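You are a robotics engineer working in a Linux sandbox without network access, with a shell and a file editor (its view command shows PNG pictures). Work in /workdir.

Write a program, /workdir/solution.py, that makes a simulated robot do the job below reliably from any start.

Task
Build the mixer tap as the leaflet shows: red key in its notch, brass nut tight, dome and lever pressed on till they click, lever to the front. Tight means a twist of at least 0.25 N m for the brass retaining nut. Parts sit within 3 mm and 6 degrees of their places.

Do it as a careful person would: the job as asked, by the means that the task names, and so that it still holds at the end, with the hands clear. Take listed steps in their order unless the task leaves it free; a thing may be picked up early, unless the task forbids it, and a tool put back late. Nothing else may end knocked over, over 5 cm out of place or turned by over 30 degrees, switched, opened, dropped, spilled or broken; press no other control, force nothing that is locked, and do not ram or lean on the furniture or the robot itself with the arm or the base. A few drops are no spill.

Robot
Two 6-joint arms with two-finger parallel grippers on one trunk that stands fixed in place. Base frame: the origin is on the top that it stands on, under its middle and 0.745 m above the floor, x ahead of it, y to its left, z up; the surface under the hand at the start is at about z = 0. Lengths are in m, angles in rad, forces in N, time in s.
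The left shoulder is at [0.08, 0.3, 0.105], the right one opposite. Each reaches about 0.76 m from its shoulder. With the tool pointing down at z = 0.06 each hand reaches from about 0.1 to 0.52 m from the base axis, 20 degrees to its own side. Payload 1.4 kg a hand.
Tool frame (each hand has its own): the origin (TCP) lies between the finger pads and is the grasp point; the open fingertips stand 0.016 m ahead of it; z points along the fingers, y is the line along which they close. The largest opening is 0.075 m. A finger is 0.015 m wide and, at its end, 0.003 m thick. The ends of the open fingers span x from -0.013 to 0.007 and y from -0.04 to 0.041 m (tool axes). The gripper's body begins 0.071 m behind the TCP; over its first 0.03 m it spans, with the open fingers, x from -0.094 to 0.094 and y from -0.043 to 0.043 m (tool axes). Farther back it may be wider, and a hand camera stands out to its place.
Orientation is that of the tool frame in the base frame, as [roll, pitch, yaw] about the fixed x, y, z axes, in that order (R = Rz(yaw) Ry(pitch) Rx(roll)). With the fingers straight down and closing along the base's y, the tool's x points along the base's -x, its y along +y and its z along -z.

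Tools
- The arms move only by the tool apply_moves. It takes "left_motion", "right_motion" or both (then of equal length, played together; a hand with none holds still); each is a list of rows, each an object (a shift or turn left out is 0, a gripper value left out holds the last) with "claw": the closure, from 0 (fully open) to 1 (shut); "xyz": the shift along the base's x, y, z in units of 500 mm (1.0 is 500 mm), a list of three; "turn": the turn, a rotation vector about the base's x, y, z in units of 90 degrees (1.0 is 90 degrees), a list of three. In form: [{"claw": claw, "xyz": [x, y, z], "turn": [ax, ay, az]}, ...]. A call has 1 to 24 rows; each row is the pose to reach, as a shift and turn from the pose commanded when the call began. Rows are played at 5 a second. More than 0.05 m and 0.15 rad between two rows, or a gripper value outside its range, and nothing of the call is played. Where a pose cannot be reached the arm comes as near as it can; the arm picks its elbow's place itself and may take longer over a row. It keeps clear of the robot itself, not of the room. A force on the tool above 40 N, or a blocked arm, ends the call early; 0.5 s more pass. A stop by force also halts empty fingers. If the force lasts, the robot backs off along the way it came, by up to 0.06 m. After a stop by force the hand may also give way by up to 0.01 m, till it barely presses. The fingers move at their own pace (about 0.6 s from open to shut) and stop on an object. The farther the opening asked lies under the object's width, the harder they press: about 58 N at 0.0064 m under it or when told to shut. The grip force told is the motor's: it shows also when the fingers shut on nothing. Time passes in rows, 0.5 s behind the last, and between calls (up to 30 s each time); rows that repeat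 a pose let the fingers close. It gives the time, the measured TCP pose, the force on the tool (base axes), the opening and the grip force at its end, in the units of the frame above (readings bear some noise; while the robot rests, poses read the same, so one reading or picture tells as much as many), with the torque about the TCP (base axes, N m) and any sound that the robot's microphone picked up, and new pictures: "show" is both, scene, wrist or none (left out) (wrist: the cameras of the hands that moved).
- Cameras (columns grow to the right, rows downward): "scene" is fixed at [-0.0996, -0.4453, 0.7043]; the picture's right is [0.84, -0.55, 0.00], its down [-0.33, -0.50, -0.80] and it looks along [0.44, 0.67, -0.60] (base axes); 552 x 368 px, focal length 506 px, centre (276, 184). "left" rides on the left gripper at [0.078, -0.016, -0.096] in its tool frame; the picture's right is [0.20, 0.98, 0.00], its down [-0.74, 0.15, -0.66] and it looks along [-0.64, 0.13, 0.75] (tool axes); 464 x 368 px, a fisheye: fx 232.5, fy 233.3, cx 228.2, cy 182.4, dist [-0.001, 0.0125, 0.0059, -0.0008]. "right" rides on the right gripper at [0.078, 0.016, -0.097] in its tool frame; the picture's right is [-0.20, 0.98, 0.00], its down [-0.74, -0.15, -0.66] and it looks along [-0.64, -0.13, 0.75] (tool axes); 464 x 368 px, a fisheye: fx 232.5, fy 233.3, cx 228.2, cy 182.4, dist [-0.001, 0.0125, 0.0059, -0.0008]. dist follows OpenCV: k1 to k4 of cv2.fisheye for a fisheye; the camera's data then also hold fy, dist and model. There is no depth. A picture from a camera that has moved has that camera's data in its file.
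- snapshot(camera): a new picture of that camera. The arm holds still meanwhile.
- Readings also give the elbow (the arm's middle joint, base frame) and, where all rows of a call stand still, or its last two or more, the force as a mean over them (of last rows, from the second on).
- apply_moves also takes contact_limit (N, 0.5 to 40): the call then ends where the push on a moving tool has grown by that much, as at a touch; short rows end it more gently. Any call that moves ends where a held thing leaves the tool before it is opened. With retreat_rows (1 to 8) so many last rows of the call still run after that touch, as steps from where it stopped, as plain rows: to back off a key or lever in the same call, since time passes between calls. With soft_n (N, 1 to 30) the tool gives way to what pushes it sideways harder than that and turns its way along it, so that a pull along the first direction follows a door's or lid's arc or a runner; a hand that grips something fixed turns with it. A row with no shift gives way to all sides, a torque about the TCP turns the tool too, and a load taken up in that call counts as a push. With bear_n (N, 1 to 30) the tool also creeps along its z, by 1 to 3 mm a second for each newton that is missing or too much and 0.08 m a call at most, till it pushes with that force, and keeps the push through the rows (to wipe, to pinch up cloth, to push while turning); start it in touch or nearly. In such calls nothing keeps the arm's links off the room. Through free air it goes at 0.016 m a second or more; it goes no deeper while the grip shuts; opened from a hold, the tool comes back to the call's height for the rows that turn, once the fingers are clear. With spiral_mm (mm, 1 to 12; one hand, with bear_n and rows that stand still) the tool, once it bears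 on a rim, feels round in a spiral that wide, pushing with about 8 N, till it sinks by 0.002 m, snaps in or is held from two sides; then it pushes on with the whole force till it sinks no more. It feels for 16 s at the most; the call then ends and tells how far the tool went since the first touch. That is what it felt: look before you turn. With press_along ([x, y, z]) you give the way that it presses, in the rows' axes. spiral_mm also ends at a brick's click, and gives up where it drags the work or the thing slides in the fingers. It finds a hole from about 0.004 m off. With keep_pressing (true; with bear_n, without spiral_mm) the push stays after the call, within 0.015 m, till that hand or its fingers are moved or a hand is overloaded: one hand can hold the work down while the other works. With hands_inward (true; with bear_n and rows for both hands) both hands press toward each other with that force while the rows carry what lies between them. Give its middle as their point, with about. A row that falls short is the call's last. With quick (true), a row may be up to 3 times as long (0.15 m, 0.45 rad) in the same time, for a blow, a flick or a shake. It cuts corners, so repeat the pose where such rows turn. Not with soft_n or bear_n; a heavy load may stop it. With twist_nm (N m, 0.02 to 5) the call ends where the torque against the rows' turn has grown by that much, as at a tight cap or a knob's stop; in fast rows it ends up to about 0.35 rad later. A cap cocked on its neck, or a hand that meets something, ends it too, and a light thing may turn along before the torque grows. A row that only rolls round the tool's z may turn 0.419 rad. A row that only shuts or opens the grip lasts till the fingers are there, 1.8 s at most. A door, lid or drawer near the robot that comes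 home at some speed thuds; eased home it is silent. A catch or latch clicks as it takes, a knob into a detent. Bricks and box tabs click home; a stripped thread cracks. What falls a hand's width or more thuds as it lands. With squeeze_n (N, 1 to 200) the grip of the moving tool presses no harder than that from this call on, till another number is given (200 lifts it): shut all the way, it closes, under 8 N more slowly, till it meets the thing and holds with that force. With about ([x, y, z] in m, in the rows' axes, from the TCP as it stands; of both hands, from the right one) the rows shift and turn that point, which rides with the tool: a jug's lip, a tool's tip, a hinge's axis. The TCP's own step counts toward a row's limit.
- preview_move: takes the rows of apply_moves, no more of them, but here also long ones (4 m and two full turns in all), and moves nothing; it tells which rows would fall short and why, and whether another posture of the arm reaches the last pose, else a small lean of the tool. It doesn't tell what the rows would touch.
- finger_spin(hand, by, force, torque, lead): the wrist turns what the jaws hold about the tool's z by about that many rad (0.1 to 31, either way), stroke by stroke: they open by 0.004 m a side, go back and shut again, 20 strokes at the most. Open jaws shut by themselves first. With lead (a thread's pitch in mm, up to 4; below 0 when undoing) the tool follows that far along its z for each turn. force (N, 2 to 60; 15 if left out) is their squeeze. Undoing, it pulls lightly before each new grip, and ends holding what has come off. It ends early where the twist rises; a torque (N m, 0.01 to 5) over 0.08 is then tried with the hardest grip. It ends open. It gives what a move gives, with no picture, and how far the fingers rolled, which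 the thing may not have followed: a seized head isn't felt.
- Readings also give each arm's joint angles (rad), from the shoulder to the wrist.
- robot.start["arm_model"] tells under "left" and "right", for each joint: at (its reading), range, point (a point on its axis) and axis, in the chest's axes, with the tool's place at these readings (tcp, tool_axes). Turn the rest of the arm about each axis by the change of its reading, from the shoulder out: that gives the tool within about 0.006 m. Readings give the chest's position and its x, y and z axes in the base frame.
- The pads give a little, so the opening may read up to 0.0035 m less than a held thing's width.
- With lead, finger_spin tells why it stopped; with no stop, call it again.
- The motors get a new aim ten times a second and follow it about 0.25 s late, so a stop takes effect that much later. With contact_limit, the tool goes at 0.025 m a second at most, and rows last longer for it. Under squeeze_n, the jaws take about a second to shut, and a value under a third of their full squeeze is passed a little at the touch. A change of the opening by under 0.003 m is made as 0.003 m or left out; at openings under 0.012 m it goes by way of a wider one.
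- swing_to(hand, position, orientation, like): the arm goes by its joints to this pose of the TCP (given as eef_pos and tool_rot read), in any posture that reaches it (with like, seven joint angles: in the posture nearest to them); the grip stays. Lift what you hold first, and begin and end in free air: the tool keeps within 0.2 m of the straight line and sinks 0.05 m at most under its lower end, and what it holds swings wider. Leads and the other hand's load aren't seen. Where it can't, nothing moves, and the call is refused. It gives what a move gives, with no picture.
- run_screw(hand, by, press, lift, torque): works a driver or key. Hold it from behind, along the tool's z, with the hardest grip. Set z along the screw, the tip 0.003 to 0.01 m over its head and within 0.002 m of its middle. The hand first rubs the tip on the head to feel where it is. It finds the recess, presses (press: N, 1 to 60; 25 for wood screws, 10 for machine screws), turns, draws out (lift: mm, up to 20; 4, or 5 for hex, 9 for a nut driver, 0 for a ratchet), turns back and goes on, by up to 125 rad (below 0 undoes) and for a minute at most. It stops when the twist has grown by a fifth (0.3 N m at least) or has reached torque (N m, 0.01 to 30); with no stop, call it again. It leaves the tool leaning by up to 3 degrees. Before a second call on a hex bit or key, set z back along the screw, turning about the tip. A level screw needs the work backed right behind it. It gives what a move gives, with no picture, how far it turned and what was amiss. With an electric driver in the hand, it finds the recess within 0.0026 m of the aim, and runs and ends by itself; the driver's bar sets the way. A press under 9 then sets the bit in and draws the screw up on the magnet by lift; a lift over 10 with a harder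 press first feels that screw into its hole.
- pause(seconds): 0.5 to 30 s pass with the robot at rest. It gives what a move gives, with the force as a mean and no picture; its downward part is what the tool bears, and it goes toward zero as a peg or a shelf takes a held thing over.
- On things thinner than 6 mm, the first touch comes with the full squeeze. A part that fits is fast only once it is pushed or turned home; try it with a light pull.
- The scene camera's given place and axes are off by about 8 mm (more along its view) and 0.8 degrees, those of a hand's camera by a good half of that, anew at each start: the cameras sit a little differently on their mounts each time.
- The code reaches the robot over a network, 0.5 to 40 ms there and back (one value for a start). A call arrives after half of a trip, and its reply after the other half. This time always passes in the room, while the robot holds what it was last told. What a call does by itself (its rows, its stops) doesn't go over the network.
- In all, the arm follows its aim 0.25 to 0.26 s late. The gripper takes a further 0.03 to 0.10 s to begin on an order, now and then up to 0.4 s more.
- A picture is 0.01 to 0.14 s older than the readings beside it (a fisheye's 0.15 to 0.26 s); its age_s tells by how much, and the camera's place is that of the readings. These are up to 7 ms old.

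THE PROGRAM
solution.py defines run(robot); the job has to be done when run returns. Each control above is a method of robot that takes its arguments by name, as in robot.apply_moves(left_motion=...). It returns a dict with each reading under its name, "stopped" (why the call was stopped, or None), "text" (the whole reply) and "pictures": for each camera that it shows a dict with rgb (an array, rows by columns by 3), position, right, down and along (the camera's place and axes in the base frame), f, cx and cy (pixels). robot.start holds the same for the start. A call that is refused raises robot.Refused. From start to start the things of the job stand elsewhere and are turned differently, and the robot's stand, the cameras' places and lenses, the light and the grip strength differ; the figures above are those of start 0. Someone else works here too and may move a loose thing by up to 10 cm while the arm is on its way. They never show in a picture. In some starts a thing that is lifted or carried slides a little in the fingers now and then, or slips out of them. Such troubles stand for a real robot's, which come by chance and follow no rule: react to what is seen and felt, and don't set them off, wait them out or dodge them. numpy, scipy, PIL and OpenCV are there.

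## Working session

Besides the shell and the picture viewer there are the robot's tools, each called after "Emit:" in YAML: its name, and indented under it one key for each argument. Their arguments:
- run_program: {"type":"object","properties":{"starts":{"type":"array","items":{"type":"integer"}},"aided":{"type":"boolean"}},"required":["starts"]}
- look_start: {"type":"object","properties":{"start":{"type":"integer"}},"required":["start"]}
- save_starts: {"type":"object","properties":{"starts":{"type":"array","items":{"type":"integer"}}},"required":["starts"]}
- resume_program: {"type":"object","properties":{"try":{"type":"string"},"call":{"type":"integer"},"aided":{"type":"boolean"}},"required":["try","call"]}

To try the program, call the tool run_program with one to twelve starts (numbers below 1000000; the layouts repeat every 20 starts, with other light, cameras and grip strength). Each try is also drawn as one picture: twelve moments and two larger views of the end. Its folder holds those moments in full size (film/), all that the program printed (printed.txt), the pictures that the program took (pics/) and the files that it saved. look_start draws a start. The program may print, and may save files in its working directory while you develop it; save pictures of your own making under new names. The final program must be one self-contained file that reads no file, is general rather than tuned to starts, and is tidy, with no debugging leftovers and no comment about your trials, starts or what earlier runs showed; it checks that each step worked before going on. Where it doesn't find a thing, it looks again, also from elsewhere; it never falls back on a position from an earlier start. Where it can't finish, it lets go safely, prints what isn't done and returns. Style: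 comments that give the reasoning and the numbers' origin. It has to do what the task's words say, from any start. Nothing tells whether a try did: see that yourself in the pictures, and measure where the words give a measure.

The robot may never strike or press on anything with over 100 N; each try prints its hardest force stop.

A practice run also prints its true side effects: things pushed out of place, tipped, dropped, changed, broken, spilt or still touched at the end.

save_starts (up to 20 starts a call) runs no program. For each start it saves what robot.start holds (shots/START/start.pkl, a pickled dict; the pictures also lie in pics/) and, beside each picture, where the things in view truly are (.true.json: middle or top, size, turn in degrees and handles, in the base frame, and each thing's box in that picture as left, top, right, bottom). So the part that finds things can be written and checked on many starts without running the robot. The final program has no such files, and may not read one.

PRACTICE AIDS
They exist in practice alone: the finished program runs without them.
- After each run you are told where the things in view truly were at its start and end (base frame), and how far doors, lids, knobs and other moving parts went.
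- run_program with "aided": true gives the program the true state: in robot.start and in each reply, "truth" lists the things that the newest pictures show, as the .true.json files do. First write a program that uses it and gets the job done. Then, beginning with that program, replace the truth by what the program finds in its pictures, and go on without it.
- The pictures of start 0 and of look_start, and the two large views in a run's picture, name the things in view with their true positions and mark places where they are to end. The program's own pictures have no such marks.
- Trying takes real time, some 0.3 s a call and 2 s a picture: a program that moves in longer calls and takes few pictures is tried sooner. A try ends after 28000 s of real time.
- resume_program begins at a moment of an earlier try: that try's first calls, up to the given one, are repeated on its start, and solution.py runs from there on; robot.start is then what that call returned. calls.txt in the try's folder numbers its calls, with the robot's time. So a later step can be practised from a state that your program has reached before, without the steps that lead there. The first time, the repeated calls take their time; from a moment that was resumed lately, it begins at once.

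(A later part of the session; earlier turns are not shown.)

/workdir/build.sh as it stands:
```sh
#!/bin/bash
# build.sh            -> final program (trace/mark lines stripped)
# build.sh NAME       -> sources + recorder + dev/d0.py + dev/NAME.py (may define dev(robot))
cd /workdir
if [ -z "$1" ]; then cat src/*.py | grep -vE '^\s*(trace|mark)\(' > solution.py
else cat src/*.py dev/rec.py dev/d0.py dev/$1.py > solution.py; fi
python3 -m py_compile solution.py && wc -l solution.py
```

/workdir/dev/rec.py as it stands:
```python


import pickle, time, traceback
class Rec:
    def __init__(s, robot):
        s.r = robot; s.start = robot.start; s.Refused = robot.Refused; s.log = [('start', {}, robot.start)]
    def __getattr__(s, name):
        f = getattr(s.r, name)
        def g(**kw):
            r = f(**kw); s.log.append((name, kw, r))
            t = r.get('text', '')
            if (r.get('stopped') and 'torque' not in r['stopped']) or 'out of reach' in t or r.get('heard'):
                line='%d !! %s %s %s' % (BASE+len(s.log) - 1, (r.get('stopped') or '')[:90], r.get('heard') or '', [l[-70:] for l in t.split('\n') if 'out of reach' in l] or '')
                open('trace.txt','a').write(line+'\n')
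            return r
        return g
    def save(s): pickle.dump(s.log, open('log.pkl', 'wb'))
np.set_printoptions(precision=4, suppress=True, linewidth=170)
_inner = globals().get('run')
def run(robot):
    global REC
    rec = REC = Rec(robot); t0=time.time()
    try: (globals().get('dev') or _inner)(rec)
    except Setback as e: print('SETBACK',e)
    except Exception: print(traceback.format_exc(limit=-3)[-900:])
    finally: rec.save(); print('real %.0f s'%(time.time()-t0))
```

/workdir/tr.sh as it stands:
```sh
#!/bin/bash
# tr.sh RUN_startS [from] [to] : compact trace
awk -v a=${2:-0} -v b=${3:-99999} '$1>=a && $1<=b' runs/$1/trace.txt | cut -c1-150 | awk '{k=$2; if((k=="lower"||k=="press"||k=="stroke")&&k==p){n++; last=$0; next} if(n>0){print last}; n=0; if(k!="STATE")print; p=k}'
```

```bash
cd /workdir; ./build.sh; ./tr.sh 036_start36 0 520 | cut -c1-135
```

```text
2552 solution.py
32 tap [330.8 186.9 144.2 -0 -0 -90.3] 0.56
32 find spout [294.6 512.1 16.9 16 0.5 -7.9] 0.45 1.00 T([0.281, 0.423, 0.037], -8.0, 16, -0.036)
32 find cartridge [422.5 79.1 10.4 0 0 180] 0.57 0.74947566 T([0.422, 0.081, 0.043], 178.0, 0, 0.009)
32 find nut [385.9 -91.8 10 0 0 180] 0.76 1.00 T([0.385, -0.092, 0.016], -23.0, 0, 0.009)
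32 find dome [275.2 -113.2 8.1 0 0 135] 0.46 1.00 T([0.274, -0.114, 0.023], -90.0, 0, 0.009)
32 find lever [306.4 -23.3 7 0 0 -89.7] 0.54 1.00 T([0.264, -0.024, 0.025], -90.0, 0, 0.009)
32 plan spout left 1.02 20.00 True False
35 see spout [0.1 -0.8 -1 -0.6 -0.8 -0.9] 0.54 T([0.281, 0.423, 0.037], -8.0, 16, -0.036)
38 see spout [0.4 2.5 0.4 1.1 -0.8 0.4] 0.39 T([0.281, 0.423, 0.037], -8.0, 16, -0.036)
41 see spout [-0.7 0.7 -0 -0 0.7 -0] 0.42 T([0.281, 0.423, 0.037], -8.0, 16, -0.036)
48 held [0.7 0.1 -0.9 1.1 -15.1 0.1] 0.47 T([0.272, 0.415, 0.058], -12.0, 29, -0.034)
49 !! stopped in row 6 (left hand): the held thing left the tool; the commanded pose is now the  thud 
49 setback stopped in row 6 (left hand): the held thing left the tool
81 tap [331.2 187.2 143.6 -0 -0 -90.3] 0.56
81 find cartridge [422.7 79.1 10.6 0 0 180] 0.61 0.10001543 T([0.422, 0.081, 0.043], 178.0, 0, 0.009)
84 find cartridge [424.2 80.6 12.5 -0 -0 -175] 0.65 0.10315853 T([0.422, 0.081, 0.043], 178.0, 0, 0.009)
87 find cartridge [424.2 82.3 11.4 -0 -0 -165] 0.51 0.5617417 T([0.422, 0.081, 0.043], 178.0, 0, 0.009)
87 find nut [386.3 -91 9.7 0 0 180] 0.73 1.00 T([0.385, -0.092, 0.016], -23.0, 0, 0.009)
87 find dome [275.2 -113.6 7.3 0 0 135] 0.47 1.00 T([0.274, -0.114, 0.023], -90.0, 0, 0.009)
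87 find lever [305.1 -22.5 9.7 -0 -0 -91.2] 0.54 1.00 T([0.264, -0.024, 0.025], -90.0, 0, 0.009)
87 find spout [319.3 523.8 37.8 2.5 -91.8 -1.6] 0.47 1.00 T([0.272, 0.446, 0.028], -89.0, 90, -0.006)
95 !!   [', 6 at its end (1 is at the shoulder); short by 0.008 m and 0.035 rad)']
101 find spout [318.8 526.1 34.1 3 -90.3 -2.6] 0.42 1.00 T([0.272, 0.446, 0.028], -89.0, 90, -0.006)
101 plan spout left 11.61 91.91 True True
104 see spout [-2.5 3.5 -1.4 1.6 1.4 2.4] 0.48 T([0.272, 0.446, 0.028], -89.0, 90, -0.006)
108 see spout [-0.7 -0.3 0.1 0.2 0.5 0.3] 0.45 T([0.272, 0.446, 0.028], -89.0, 90, -0.006)
111 see spout [3.8 -1.7 -0.1 -0.3 0.6 -1.4] 0.53 T([0.272, 0.446, 0.028], -89.0, 90, -0.006)
117 held [-0.2 -0.1 1.1 -0.8 -3.5 1.1] 0.51 T([0.275, 0.446, 0.069], -85.0, 90, 0.035)
117 meet 11.40 inf
121 held [-0.2 -0.2 -0 -0.4 2.5 -1.9] 0.62 T([0.345, -0.018, 0.312], 114.0, 21, 0.25)
124 see spout [3.6 0.2 8.1 2.7 4.8 1] 0.35 T([0.345, -0.018, 0.312], 114.0, 21, 0.25)
128 see spout [-1 3 -1.6 0.6 0.1 -0.9] 0.30 T([0.345, -0.018, 0.312], 114.0, 21, 0.25)
131 see spout [0 0.3 -0.9 -0.9 0.9 -0.2] 0.27 T([0.345, -0.018, 0.312], 114.0, 21, 0.25)
134 setback the spout is not where it was
149 tap [328.8 188.4 143.1 -0 -0 -90] 0.51
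149 meet 11.41 inf
151 held [-0 0 0.2 -0.1 -1 0.6] 0.50 T([0.343, -0.08, 0.317], 108.0, 15, 0.247)
154 see spout [1 0.3 7 0.6 3.1 -0.8] 0.28 T([0.343, -0.081, 0.318], 108.0, 15, 0.248)
157 setback the spout is not where it was
172 tap [328.6 188.9 142.3 0 0 -89.9] 0.46
175 !!   ['t 4 at its end (1 is at the shoulder); short by 0.007 m and 0.052 rad)']
209 tap [331 187 143.6 -0 -0 -90.3] 0.58
209 find spout [322.3 530.6 38.7 4.7 -91.3 -2.7] 0.49 1.00 T([0.277, 0.452, 0.028], -88.0, 90, -0.006)
209 find cartridge [422.5 79.1 10.3 0 0 180] 0.60 0.088205114 T([0.422, 0.081, 0.043], 178.0, 0, 0.009)
212 find cartridge [422.5 79.1 10.3 0 0 180] 0.60 0.5531391 T([0.422, 0.081, 0.043], 178.0, 0, 0.009)
212 find nut [386.1 -91.2 10.2 0 0 180] 0.75 1.00 T([0.385, -0.092, 0.016], -23.0, 0, 0.009)
212 find dome [275.1 -113.9 6.9 0 0 135] 0.46 1.00 T([0.274, -0.114, 0.023], -90.0, 0, 0.009)
212 find lever [305.9 -22.8 7.2 0 0 -89.5] 0.52 1.00 T([0.264, -0.024, 0.025], -90.0, 0, 0.009)
225 find spout [322.9 532 34.7 2.9 -91 -0.5] 0.44 1.00 T([0.277, 0.452, 0.028], -88.0, 90, -0.006)
225 plan spout left 9.69 88.09 True True
228 see spout [-1.8 1.9 0.3 -0.9 1.1 1.3] 0.49 T([0.277, 0.452, 0.028], -88.0, 90, -0.006)
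230 see spout [-0.2 -0 0.2 -0 0 -0] 0.52 T([0.277, 0.452, 0.028], -88.0, 90, -0.006)
232 see spout [-0.7 0.7 -0.1 0.5 -0.5 0.4] 0.44 T([0.277, 0.452, 0.028], -88.0, 90, -0.006)
237 held [-0.1 -0 -0.2 -0.4 -2.6 0.5] 0.62 T([0.276, 0.452, 0.07], -77.0, 89, 0.036)
237 meet 8.94 inf
241 held [0 -0.1 0.3 -0.1 -1.5 0.4] 0.40 T([0.349, 0.072, 0.249], 150.0, 13, 0.192)
244 see spout [3.6 -4.5 8.7 -0.5 2.1 1.2] 0.23 T([0.348, 0.072, 0.248], 150.0, 13, 0.191)
247 setback the spout is not where it was
263 tap [330.6 185.4 145 -0 -0 -90.4] 0.45
263 meet 10.09 inf
265 held [-0.3 -0.1 -0.5 -1 0.8 -0.4] 0.40 T([0.417, -0.009, 0.231], 138.0, 9, 0.172)
268 see spout [-0.7 -7.7 -3.6 -4.7 -3.9 4] 0.25 T([0.417, -0.009, 0.231], 138.0, 9, 0.172)
271 setback the spout is not where it was
286 tap [329.2 186.5 145 -0 -0 -90.1] 0.35
287 !! stopped in row 17 (left hand): the held thing left the tool; the commanded pose is now the thud 
287 setback stopped in row 17 (left hand): the held thing left the tool
318 tap [331.2 187.3 143.6 -0 -0 -90.2] 0.58
318 find cartridge [423 79.4 10.1 -0 -0 -170] 0.59 0.107657366 T([0.422, 0.081, 0.043], 178.0, 0, 0.009)
321 find cartridge [421.5 78.3 10.6 0 0 180] 0.59 0.5950375 T([0.422, 0.081, 0.043], 178.0, 0, 0.009)
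321 find nut [385.9 -91.2 10.1 0 0 180] 0.73 1.00 T([0.385, -0.092, 0.016], -23.0, 0, 0.009)
321 find dome [275.5 -113.6 7.1 0 0 135] 0.48 1.00 T([0.274, -0.114, 0.023], -90.0, 0, 0.009)
321 find lever [306.1 -22.8 7.1 0 0 -89.5] 0.52 1.00 T([0.264, -0.024, 0.025], -90.0, 0, 0.009)
321 find spout [489.6 145.2 7.7 -2.1 -29.5 -172.1] 0.48 1.00 T([0.48, 0.237, 0.028], -174.0, 16, -0.045)
334 find spout [486.6 162.2 65.1 -0.3 176.6 -23.7] 0.51 1.00 T([0.48, 0.237, 0.028], -174.0, 16, -0.045)
334 plan spout left 8.43 166.05 True True
337 see spout [1.3 -0.7 2.7 -1 1.2 2.1] 0.47 T([0.48, 0.237, 0.028], -174.0, 16, -0.045)
340 see spout [0.4 1.3 -0.9 -0.1 -0 0.1] 0.31 T([0.48, 0.237, 0.028], -174.0, 16, -0.045)
342 see spout [0 0.1 -0 0.2 -0.4 -1.3] 0.41 T([0.48, 0.237, 0.028], -174.0, 16, -0.045)
345 setback the jaws shut to 0 mm on the spout
377 tap [331.3 187.2 143.9 -0 -0 -90.2] 0.56
377 find spout [488.6 164.1 65 -3.1 175.8 -27.9] 0.44 1.00 T([0.48, 0.237, 0.028], -174.0, 16, -0.045)
377 find cartridge [422.8 79.5 10.7 -0 -0 -170] 0.61 0.14775634 T([0.422, 0.081, 0.043], 178.0, 0, 0.009)
380 find cartridge [422.8 79.5 10.7 0 0 180] 0.61 0.6061134 T([0.422, 0.081, 0.043], 178.0, 0, 0.009)
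380 find nut [386 -91 10.4 0 0 180] 0.73 1.00 T([0.385, -0.092, 0.016], -23.0, 0, 0.009)
380 find dome [275.5 -113.5 7 0 0 135] 0.48 1.00 T([0.274, -0.114, 0.023], -90.0, 0, 0.009)
380 find lever [306.3 -22.6 6.9 0 0 -89.3] 0.54 1.00 T([0.264, -0.024, 0.025], -90.0, 0, 0.009)
393 find spout [489.6 147 9.9 5.8 -26.9 -174.1] 0.46 1.00 T([0.48, 0.237, 0.028], -174.0, 16, -0.045)
393 plan spout left 10.96 32.00 True False
396 see spout [-0.8 -1.6 -0.7 0.3 2.8 0.1] 0.51 T([0.48, 0.237, 0.028], -174.0, 16, -0.045)
399 see spout [-0.4 -0.2 0.1 -0.1 0.4 0] 0.50 T([0.48, 0.237, 0.028], -174.0, 16, -0.045)
403 see spout [-0.8 -0.7 0.8 -1.2 0.2 -0.7] 0.53 T([0.48, 0.237, 0.028], -174.0, 16, -0.045)
410 held [-0.3 -0 0.1 0.5 3.8 -0.4] 0.71 T([0.474, 0.25, 0.059], -176.0, 20, -0.022)
412 held [-0.5 0.1 0.4 0.1 -0.1 -0] 0.72 T([0.378, 0.252, 0.218], 142.0, 1, 0.17)
412 see tap [-0.2 -0.8 -0.6 -0.1 0.1 -0.2] 0.59
418 held [0.1 0 -0.7 0.1 1.8 -0] 0.73 T([0.379, 0.25, 0.203], 143.0, 2, 0.154)
418 see tap [0.6 0.4 -0.2 -0 0 0.1] 0.58
423 held [0.5 -0.1 0.3 -0 -1.8 -0] 0.69 T([0.379, 0.251, 0.197], 143.0, 4, 0.145)
423 see tap [0.1 0 0.1 -0.1 0 -0] 0.62
429 lower [-0.1 0.2 2 0.1 -0.2 -0.2] [1.5 -1.2 -2.3] T([0.381, 0.251, 0.192], 143.0, 2, 0.144)
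431 lower [-0.8 1 2.1 -0.5 0.5 -0.2] [1.4 -0.7 0.3] T([0.381, 0.25, 0.193], 143.0, 2, 0.144)
432 held [0.4 -0.1 -0.3 -0.2 0.2 0.2] 0.66 T([0.381, 0.25, 0.193], 143.0, 2, 0.144)
433 dab [-0.4 -0.4 1.7 0.1 -0.1 -0.1] [1.2 -1.6 1.4] [0 -0.25] T([0.382, 0.25, 0.192], 142.0, 1, 0.144)
434 dab [1 1.2 1.6 0.1 -0.2 -0.2] [3.9 -2.3 1.9] [1 0.5] T([0.381, 0.251, 0.191], 143.0, 1, 0.144)
435 dab [0.3 -0.9 1.4 -0.1 -0.3 0.5] [0.3 -1.9 2.6] [0.75 -0.25] T([0.381, 0.252, 0.191], 143.0, 1, 0.144)
436 dab [-1.5 -1 1.5 0 0.3 0.2] [2.3 -2.7 4.1] [-1.5 -1.25] T([0.383, 0.251, 0.191], 143.0, 1, 0.144)
437 dab [1.6 -1.3 1.1 -0 -0.1 -0.2] [1.8 -0.5 0.4] [1.25 0] T([0.381, 0.252, 0.19], 142.0, 1, 0.144)
438 dab [0.8 -0.5 1.2 0.1 0 -0.2] [0.2 -0.1 -1.7] [1 0.25] T([0.382, 0.252, 0.19], 142.0, 0, 0.144)
439 dab [-0.4 1.6 1 -0.1 0.1 0.1] [1.5 -0.4 -1.4] [-1.25 0.25] T([0.381, 0.25, 0.19], 143.0, 0, 0.144)
440 dab [1.8 2.5 -2.2 0 -0.2 0.3] [0.7 -0.2 -2.1] [1.75 0.5] T([0.379, 0.251, 0.187], 143.0, 0, 0.141)
441 lower [0.3 -0 -8.4 0.3 -0.4 -0.1] [4.4 -3.5 1.1] T([0.379, 0.25, 0.18], 142.0, 1, 0.133)
461 lower [0.2 -0.2 -66.7 0 -0.1 -0.1] [-0.2 -0.9 -2.3] T([0.379, 0.25, 0.122], 142.0, 0, 0.076)
462 press [0.3 0.3 -68.1 0.1 -0.1 -0.2] [1 0 -3] 0.00 T([0.379, 0.25, 0.121], 143.0, 0, 0.075)
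473 press [0.3 -1.8 -73.6 -0.2 -0.2 -0.1] [-4 -0.1 12.8] 10.00 T([0.379, 0.25, 0.114], 142.0, 0, 0.068)
477 see tap [-0.8 0.1 -0 0 0.1 -0.2] 0.61
477 on tap spout [0.4 -0.5 -74.2 0.8 -1.7 -127.7] 0.54 [0.4 -0.5 -74.3 0.8 -1.8 -127.7] 0.53 T([0.379, 0.251, 0.113], 143.0, 1, 0.065)
480 see tap [-2 -3.5 0 0.2 -0.3 -0.1] 0.58
480 spout yaw -125.78 0.47
493 see tap [3.2 2.1 -1.5 0.2 0.2 0.2] 0.65
493 spout yaw -36.16 0.64
496 see tap [0.3 -0.9 -0.1 -0 0.3 -0] 0.64
496 spout yaw -36.01 0.66
505 see tap [-0.2 2.7 0 -0.1 -0.3 0.1] 0.62
505 spout yaw 0.27 0.52
505 plan cartridge left 3.10 28.00 True False
508 see cartridge [6.4 -1.1 1.8 0.1 1.2 -0.1] 0.07 T([0.43, -0.008, 0.043], 175.0, 0, 0.009)
508 setback the cartridge is not where it was
```

```bash
cd /workdir; sed -n 135,380p src/65_find.py; cat src/75_rescue.py
```

```text
def fit_spout(bench, views):
    """The fitted spout's pose on the tap, and how much of its tube shows there. It may have swung round."""
    def fit(yaw):
        pose, support = fit_shape(views, SPOUT.limb, bench.tap @ seat_of(SPOUT, yaw), [0.3 * MM, 0.3 * MM, MM, 0.7 * DEG, 0, 3 * DEG],
                                  [(bench.tap_shape(SPOUT), bench.tap)])
        return seat_of(SPOUT, yaw_of(inverse(bench.tap) @ pose)), support

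    last = yaw_of(bench.fitted[SPOUT])
    near = fit(last)
    return near if near[1] > PLAIN else max(map(fit, last + np.arange(-90, 91, 6) * DEG), key=support_of)


def best_views(views, point, things=()):
    """The views in the order of how well they show a point: near, steep and unhidden ones first."""
    def rank(view):
        away = view.eye - point
        sight = point + np.linspace(0.03, 0.25, 23)[:, None] * unit(away)
        return length(away) ** 2 / max(away[2], MM) + 2 * (not view.shows(view.project(point))) + 2 * (clearance(things, sight, 0.01) < 0)

    return sorted(views, key=rank)


@functools.lru_cache(None)
def outline_from(part, direction):
    return seen_contours(part.shape, 0.3 * unit(np.array(direction, float)) + 0.02 * UP, 4 * MM)


def changes(view, before):
    """How much a view differs from an earlier one from the same posture (0 to 1), and where both show the room."""
    own = np.moveaxis(np.indices(view.clear.shape)[::-1], 0, -1)
    pixels = before.project(view.on_level(own, BOARD_Z))
    both = view.shows(own) & before.shows(pixels)
    new, old = (np.log(cv2.GaussianBlur(rgb.astype(np.float32), (0, 0), 0.8) + 20) for rgb in (view.rgb, sample(before.rgb, pixels)))
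    # The exposure differs, edges may lie a pixel apart, and grain makes up to 4 per cent.
    old += np.median((new - old)[both], 0)
    beyond = np.maximum(new - cv2.dilate(old, None), cv2.erode(old, None) - new).max(-1)
    return np.dstack([np.clip((cv2.morphologyEx(beyond, cv2.MORPH_CLOSE, None) - 0.04) / 0.12, 0, 1) * both, both])


class Newness:
    """For each cell of the space over the table, the share of the views that show something new in it."""

    CELL, CORNER, SIZE = 5 * MM, np.array([0.05, -0.7, 0.002]), (130, 280, 22)

    def __init__(self, bench, views, part):
        self.grid = self.CORNER + np.moveaxis(np.indices(self.SIZE), 0, -1) * self.CELL
        self.floor = bench.floor_at(self.grid[:, :, 0, :2])
        sums = np.zeros(self.SIZE + (2,)) + (0.2, 1)
        for view in views:
            for before in [before for before in bench.first_views if length(gap(before.pose, view.pose)) < 0.06][:1]:
                nearness = np.minimum(0.4 / length(self.grid - view.eye), 1)
                sums += sample(changes(view, before), view.project(self.grid)) * nearness[..., None] ** 2
        self.share = sums[..., 0] / sums[..., 1] * (self.grid[..., 2] > self.floor[..., None] - self.CELL)
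        # Where a part was at first has changed anyhow, and where another is now there is no room for this one.
        self.discount(bench.first_places, 6 * MM, 0.7)
        self.discount([(bench.tap_shape(part), bench.tap)] + bench.others(part), 0, 0)

    def discount(self, things, margin, factor):
        some = self.share > 0.2
        self.share[some] *= np.where(clearance(things, self.grid[some][:, None], 0) < margin, factor, 1)

    def rest(self, part, poses):
        """These poses, let down till the part touches the floor, and how likely each is."""
        def cells(points):
            return np.moveaxis(np.clip(np.rint((points - self.CORNER) / self.CELL), 0, np.array(self.SIZE) - 1).astype(int), -1, 0)

        points = carry(poses, part.skin)
        heights = points[..., 2] - self.floor[tuple(cells(points)[:2])]
        poses = shift(z=-heights.min(1)) @ poses
        # Things come to lie low: 10 mm more cost as much as 3 per cent less newness.
        return poses, self.share[tuple(cells(carry(poses, part.skin)))].mean(1) - 3 * (heights.mean(1) - heights.min(1))

    def guesses(self, part, rng):
        """Poses that fill new space, the likeliest first, and how likely each is: random ones, bettered step by step."""
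        weights, found = self.share.ravel() ** 6, []
        for _ in range(5):
            spots = self.grid.reshape(-1, 3)[rng.choice(len(weights), 10000, p=weights / weights.sum())]
            turned = pose_of(spots, Rotation.random(len(spots), rng).as_matrix())
            poses, scores = self.rest(part, turned @ pose_of(-rng.choice(part.skin, len(spots))))
            found.append(poses[np.argsort(-scores)[:200]])
        poses, scores = self.rest(part, np.vstack(found))
        for step in np.geomspace(8 * MM, 2 * MM, 60):
            slides, tilts = rng.normal(size=(2, len(poses), 3)) * step
            nudges = pose_of(slides, Rotation.from_rotvec(tilts / length(part.skin - part.middle[:3, 3]).max()).as_matrix())
            trials, new = self.rest(part, poses @ part.middle @ nudges @ inverse(part.middle))
            poses[new > scores], scores = trials[new > scores], np.maximum(new, scores)
        return poses[np.argsort(-scores)], -np.sort(-scores)


def distinct(part, poses, apart, count):
    """The indices of the first so many poses that lie apart from each other."""
    places, kept = carry(poses, np.array([0 * UP, 0.03 * UP, part.middle[:3, 3] * 2])), []
    for k, place in enumerate(places):
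        if len(kept) < count and (length(places[kept] - place).max(-1) > apart).all():
            kept.append(k)
    return kept


class Search:
    """Looks for a part in a set of views, by the edges that these show on the level of its middle."""

    CENTRE, HALF = np.array([0.35, 0, 0]), (300, 560)

    def __init__(self, bench, views, part):
        self.bench, self.views, self.part = bench, views, part
        self.tap = [(bench.tap_shape(part), bench.tap)]
        self.level = BOARD_Z + part.bulk[:, 2].mean()
        self.grid = level_grid(self.CENTRE + self.level * UP, self.HALF, CELL)

    def cells(self, view, points):
        """Where the view's rays through points meet the level, in cells from the grid's middle."""
        rays = points - view.eye
        return (view.eye + rays * (self.level - view.eye[2]) / rays[..., 2:] - self.CENTRE)[..., :2] / CELL

    def fields(self):
        """Each view's edges and where it shows the level, without those of the other loose parts."""
        fields = {}
        for view in self.views:
            field, shown = edge_field(view, self.grid)
            for other, pose in self.bench.loose.items():
                for centre, radius in zip(carry(pose, other.bulk[:, :3]), other.bulk[:, 3]) if other is not self.part else ():
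                    rim = self.cells(view, centre + radius * BALL) + self.HALF
                    cv2.fillConvexPoly(shown, cv2.convexHull(np.clip(rim[:, ::-1], -1e4, 1e4).astype(np.int32)), 0)
            fields[view] = field * shown, shown
        return fields

    def spots(self):
        """The places on the floor within reach where most views show more edges than round about."""
        bench, grid, spots = self.bench, self.grid[::3, ::3], []
        maps = [np.ma.array(cv2.GaussianBlur(np.abs(field) ** 2, (0, 0), 6)[::3, ::3],
                            mask=(shown[::3, ::3] == 0) | (length(grid - view.eye) > 0.6)) for view, (field, shown) in self.fields.items()]
        busy = np.ma.median(np.ma.array(maps), 0).filled(0).astype(np.float32)
        busy -= 0.5 * cv2.GaussianBlur(busy, (0, 0), 10)
        busy[(length(np.abs(grid[..., :2]) - (0.06, 0.3)) > 0.55) | (grid[..., 0] < 0.1)] = -1
        busy[clearance([(ROOM, shift()), (LEAFLET, bench.board)], grid[..., None, :], 0.005) < 0] = -1
        for _ in range(170):
            spots.append(grid[np.unravel_index(busy.argmax(), busy.shape)][:2])
            busy[np.abs(grid[..., :2] - spots[-1]).max(-1) < 0.022] = -1
        return np.column_stack([spots, bench.floor_at(np.array(spots))])

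    def best_near(self, poses, reach):
        """Of these poses, each shifted on the level within reach, the one that the edges bear out best."""
        scores = np.zeros((len(poses), 2 * reach + 1, 2 * reach + 1))
        # The three best views decide; the next two settle ties.
        for weight, view in zip((1, 1, 1, 0.5, 0.5), best_views(self.views, poses[0, :3, 3] + 0.02 * UP, self.tap)):
            for score, pose, eye in zip(scores, poses, carry(inverse(poses), view.eye)):
                points, directions = outline_from(self.part, tuple(np.rint(4 * unit(eye - 0.02 * UP)).astype(int)))
                ends = self.cells(view, carry(pose, np.array([points, points + MM * directions])))
                score += weight * votes(self.fields[view][0], ends[0], ends[1] - ends[0], (reach, reach))
        k, i, j = np.unravel_index(scores.argmax(), scores.shape)
        return scores.max(), shift((i - reach) * CELL, (j - reach) * CELL) @ poses[k]

    def guesses(self, stance):
        """The likeliest poses of the part in a stance on the floor."""
        part, poses = self.part, []
        # Yaws so close together that the part's far end moves by under 12 mm.
        yaws = np.linspace(0, 2 * np.pi, int(length(part.bulk[:, :2]).max() / (2 * MM)) + 1, endpoint=False)
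        found = [self.best_near(pose_of(spot) @ turn(2, yaws) @ stance, 15) for spot in self.spots]
        for _, pose in sorted(found, key=lambda entry: -entry[0]):
            new = all(length(gap(pose, other) * [1, 1, 1, 0.02, 0.02, 0.02 * part.keyed]) > 0.008 for other in poses)
            if len(poses) < 5 and new and part_room(part, pose, [(BODY, self.bench.tap)]) > -0.012:
                poses.append(pose)
        return poses

    def verify(self, guess, tilt=0.0, tumbled=False):
        """How much of the part shows in the pose that fits best near a guess, and that pose."""
        part, pivot = self.part, shift()
        views = best_views(self.views, guess[:3, 3] + 0.02 * UP, self.tap)[:3]
        tilt = max(tilt, 3 * DEG * (part is SPOUT or lean_of(guess) > 2 * DEG))
        doubt = [3 * MM, 3 * MM, (3 if tilt else 1.5) * MM, tilt, tilt, 2 * DEG * bool(part.limb)]
        if tumbled or lean_of(guess) > FALLEN:
            doubt, pivot = part.tumbled_doubt(3.5 * MM, 6 * DEG), part.middle
        pose, _ = fit_shape(views, part.shape, guess, doubt, self.tap, pivot=pivot)
        # Each view may be off by itself. A lone limb is no proof: one bar looks like another.
        shown = [np.mean([fit_shape([view], shape, pose, [1.5 * MM] * 3 + [0] * 3, self.tap)[1] for view in views])
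                 for shape in [part.shape] + [part.core] * bool(part.limb)]
        # On the tap, a round part that may be anywhere is credited with less: the tap's own rings look like its rings.
        credit = 0.15 * (part in self.bench.dropped and not part.keyed and self.bench.over_tap(pose))
        return np.prod(shown) ** (1 / len(shown)) - credit, pose

    def standing(self):
        for stance in self.part.stances:
            yield [self.verify(guess) for guess in self.guesses(stance)]

    def tumbled(self):
        """The part in any pose, in the three largest patches of what has changed since the first survey."""
        part, rng = self.part, np.random.default_rng(0)
        newness = Newness(self.bench, self.views, part) if self.bench.first_views else None
        for _ in range(3 * bool(newness)):
            poses, scores = newness.guesses(part, rng)
            some = distinct(part, poses, 4 * MM, 300)
            edges, near = map(np.array, zip(*(self.best_near(pose[None], 4) for pose in poses[some])))
            near = near[np.argsort(-edges - 2 * scores[some])]
            guesses = list(near[distinct(part, near, 8 * MM, 14)]) + [pose for other, pose in self.bench.loose.items() if other is part]
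            found = [self.verify(guess, tumbled=True) for guess in guesses]
            # Flat parts look much the same upside down, and what stands nearly upright is likely to stand quite so.
            pose = max(found, key=lambda entry: entry[0])[1]
            found += [self.verify(pose @ part.middle @ turn(1, angle) @ inverse(part.middle), tumbled=True) for angle in (0, np.pi)]
            support, pose = max(found, key=lambda entry: entry[0])
            level = self.verify(pose_of(pose[:3, 3]) @ turn(2, yaw_of(pose)))
            yield [level] if lean_of(pose) < 6 * DEG and level[0] > support - 0.04 else found
            newness.discount([(part.shape, poses[0])], 0.02, 0.3)

    def findings(self, last):
        """Lists of what verify gives: where the part was last, then in the places that are less and less likely."""
        bench, part = self.bench, self.part
        if last is not None:
            yield [self.verify(last)]
        if last is not None and bench.over_tap(last):
            spin = turn(2, yaw_of(inverse(bench.tap) @ last))
            yield [self.verify(bench.tap @ shift(z=height) @ spin, tilt) for tilt in (DEG, 6 * DEG)
                   for height in np.arange(part.seat, part.entry + 7 * MM, 7 * MM)]
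        for search in (self.tumbled, self.standing) if part in bench.dropped else (self.standing, self.tumbled):
            yield from search()

    def best(self, last):
        """How much of the part shows where it most likely is, and its pose there."""
        best = (0.0, last)
        for found in self.findings(last):
            best = max(found + [best], key=lambda entry: entry[0])
            if best[0] > PLAIN:
                break
        return best


def key_direction(views, pose):
    """The cartridge's pose, turned till its key lies where the views show red; and how red that is (0 to 1)."""
    poses = pose @ turn(2, np.arange(0, 360, 5) * DEG)
    places = np.array([(0, -20.5, 27), (0, -19.5, 32)]) * MM
    redness = []
    for view in best_views(views, carry(pose, places[0]))[:6]:
        grey, red, yellow = np.moveaxis(view.tones, -1, 0)
        # More red than green, and no more green than blue: brass and the board are out.
        tint = cv2.GaussianBlur(np.clip(np.minimum(red, 1.5 * red - yellow) / (grey + 25) - 0.1, 0, 1), (0, 0), 1)
        fitted = fit_shape([view], CARTRIDGE.shape[-1:], pose, [1.5 * MM] * 3 + [0] * 3)[0] @ inverse(pose) @ poses
        eyes = unit(carry(inverse(poses), view.eye) - places[0])
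        facing = np.column_stack([eyes[:, 1] < 0.1, (eyes[:, 1] < 0.35) & (eyes[:, 2] > 0)])
        pixels = view.project(carry(fitted, places))
        redness.append((sample(tint, pixels) * view.shows(pixels) * facing).max(1))
    redness = np.sum(redness, 0)
    return redness.max(), poses[redness.argmax()]


# ---------------------------------------------------------------- parts that have fallen over
# One hand takes such a part as it lies. If it cannot stand it upright itself, it holds
# it out, and the other hand takes it over the right way up.

HANDING = 3         # the cost of the second hand's pick, and of its way to a spare place


def balls_at(tools, opening):
    """Centres of the balls that cover a hand at tool poses, and their radii."""
    balls = hand_balls(opening)
    return carry(tools, balls[:, :3]), balls[:, 3]


@functools.lru_cache(None)
def waist_grasps(part):
    """Tool poses in a part's axes that take its waist from any side, with all else of it clear."""
    headings, leans = (grid.ravel() for grid in np.meshgrid(COMPASS[::2], np.arange(-175, 180, 10) * DEG))
    tools = part.waist @ leaning(headings, leans) @ shift(*-PAD)
    room = np.min([clearance([(part.shape, shift())], *balls_at(tools @ shift(z=-back), part.waist_width + more))
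                   for back, more in ((0, 0.6 * GAPE), (0, GAPE), (0.015, GAPE), (0.03, GAPE))], 0)
    return tools[room > 2 * MM]


def sharing_costs(part, first, tools):
    """The cost of usual grasps while the other hand holds the waist; first is that hand's pose in the part's axes."""
    # The second hand comes down with open jaws and shuts; then the first opens and backs off.
    stages = [(0, 0, lift, GAPE) for lift in (0.03, 0.015, 0)] + [(back, GAPE, 0, 0) for back in (0, 0.015, 0.03)]
    room = np.inf
    for back, more, lift, gape in stages:
        own, own_radii = balls_at(first @ shift(z=-back), part.waist_width + more)
        other, radii = balls_at(shift(z=lift) @ tools, part.width + gape)
        room = np.minimum(room, (length(other[:, :, None] - own) - radii[:, None] - own_radii).min((1, 2)))
    return tightness(room / 2)


def meeting(hands, bench, part, giver, first):
    """Where a hand with this grasp best holds a part out, and how the other takes it: a Move."""
    taker, costs = hands[giver is hands[0]], own_costs(part) + sharing_costs(part, first, grasps(part))
    rng = np.random.default_rng(0)
    poses = pose_of(rng.uniform((0.22, -0.12, 0.2), (0.4, 0.12, 0.34), (6000, 3)), Rotation.random(6000, rng).as_matrix())
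    giving = strain(giver, poses @ first, poses @ first @ shift(z=-LIFT))
    poses, giving = poses[np.isfinite(giving)], giving[np.isfinite(giving)]
    for _, tools, costs in best_few([taker], grasps(part), [costs]):
        total = giving[:, None] + costs + strain(taker, poses[:, None] @ tools, poses[:, None] @ shift(z=LIFT) @ tools)
        for i, k in zip(*np.unravel_index(np.argsort(total, None)[:300], total.shape)):
            arms = [arm_balls(giver, giver.joints_to_reach(poses[i] @ first), part.waist_width, load_of(part, inverse(first))),
                    arm_balls(taker, taker.joints_to_reach(poses[i] @ tools[k]), part.gape)]
            if np.isfinite(total[i, k]) and min(clearance(bench.things(part), *arm) for arm in arms) > 0.025:
                return Move(total[i, k] + HANDING, taker, tools[k], poses[i])
    return NO_MOVE


def waist_costs(hands, bench, part):
    """For each hand and waist grasp, the cost of taking a loose part as it lies."""
    level = pose_of(bench.loose[part][:3, 3])
    tools = inverse(level) @ bench.loose[part] @ waist_grasps(part)
    # The camera sees best at the usual lean, and the jaws should close level.
    awkward = (length(tools[:, 2, :3] - leaning(0, 16 * DEG)[2, :3]) / 0.3) ** 2
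    return awkward + [reach_costs(hand, level, tools, lift_for(bench, part), part.waist_width + GAPE, bench.things(), BRUSHING)
                      for hand in hands]


def has_fallen(hands, bench, part):
    return lean_of(bench.loose[part]) > FALLEN or np.isinf(pick_costs(hands, bench, part).min())


def access_cost(hands, bench, part):
    """The least cost of getting hold of a loose part in any way."""
    return 10 + waist_costs(hands, bench, part).min() if has_fallen(hands, bench, part) else pick_costs(hands, bench, part).min()


def plan_rescue(hands, bench, part):
    """The best way to take a fallen part such that it can be stood upright, or be taken over by the other hand."""
    picks = [Move(cost, hand, tool, None) for hand, tools, costs in best_few(hands, waist_grasps(part), waist_costs(hands, bench, part))
             for tool, cost in zip(tools, costs)]
    best = NO_MOVE
    for pick in sorted(picks, key=lambda pick: pick.cost):
        if pick.cost < best.cost - 4:
            total = pick.cost + min(way(hands, bench, part, pick.hand, pick.grasp).cost for way in (resting_place, meeting))
            best = pick._replace(cost=total) if total < best.cost else best
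    if best.hand is None:
        raise Setback("no hand can get at the %s where it lies" % part.name)
    return best
```

```bash
cd /workdir && ls && wc -l src/*.py solution.py && cat build.sh && cat tr.sh && python3 dev/undef.py solution.py; cmp solution.py dev/final_036pre.py
```

```text
__pycache__
build.sh
dev
pics
runs
shots
solution.py
src
start0
tr.sh
viz
    10 src/00_head.py
   172 src/10_math.py
   327 src/20_view.py
   112 src/30_parts.py
   186 src/40_calib.py
   217 src/50_rig.py
    85 src/60_survey.py
   378 src/65_find.py
   197 src/70_plan.py
    85 src/75_rescue.py
   154 src/80_steps.py
   651 src/90_job.py
  2552 solution.py
  5126 total
#!/bin/bash
# build.sh            -> final program (trace/mark lines stripped)
# build.sh NAME       -> sources + recorder + dev/d0.py + dev/NAME.py (may define dev(robot))
cd /workdir
if [ -z "$1" ]; then cat src/*.py | grep -vE '^\s*(trace|mark)\(' > solution.py
else cat src/*.py dev/rec.py dev/d0.py dev/$1.py > solution.py; fi
python3 -m py_compile solution.py && wc -l solution.py
#!/bin/bash
# tr.sh RUN_startS [from] [to] : compact trace
awk -v a=${2:-0} -v b=${3:-99999} '$1>=a && $1<=b' runs/$1/trace.txt | cut -c1-150 | awk '{k=$2; if((k=="lower"||k=="press"||k=="stroke")&&k==p){n++; last=$0; next} if(n>0){print last}; n=0; if(k!="STATE")print; p=k}'
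unbound {}
attrs {'grasp': (2136, 'move')}
unused []
```

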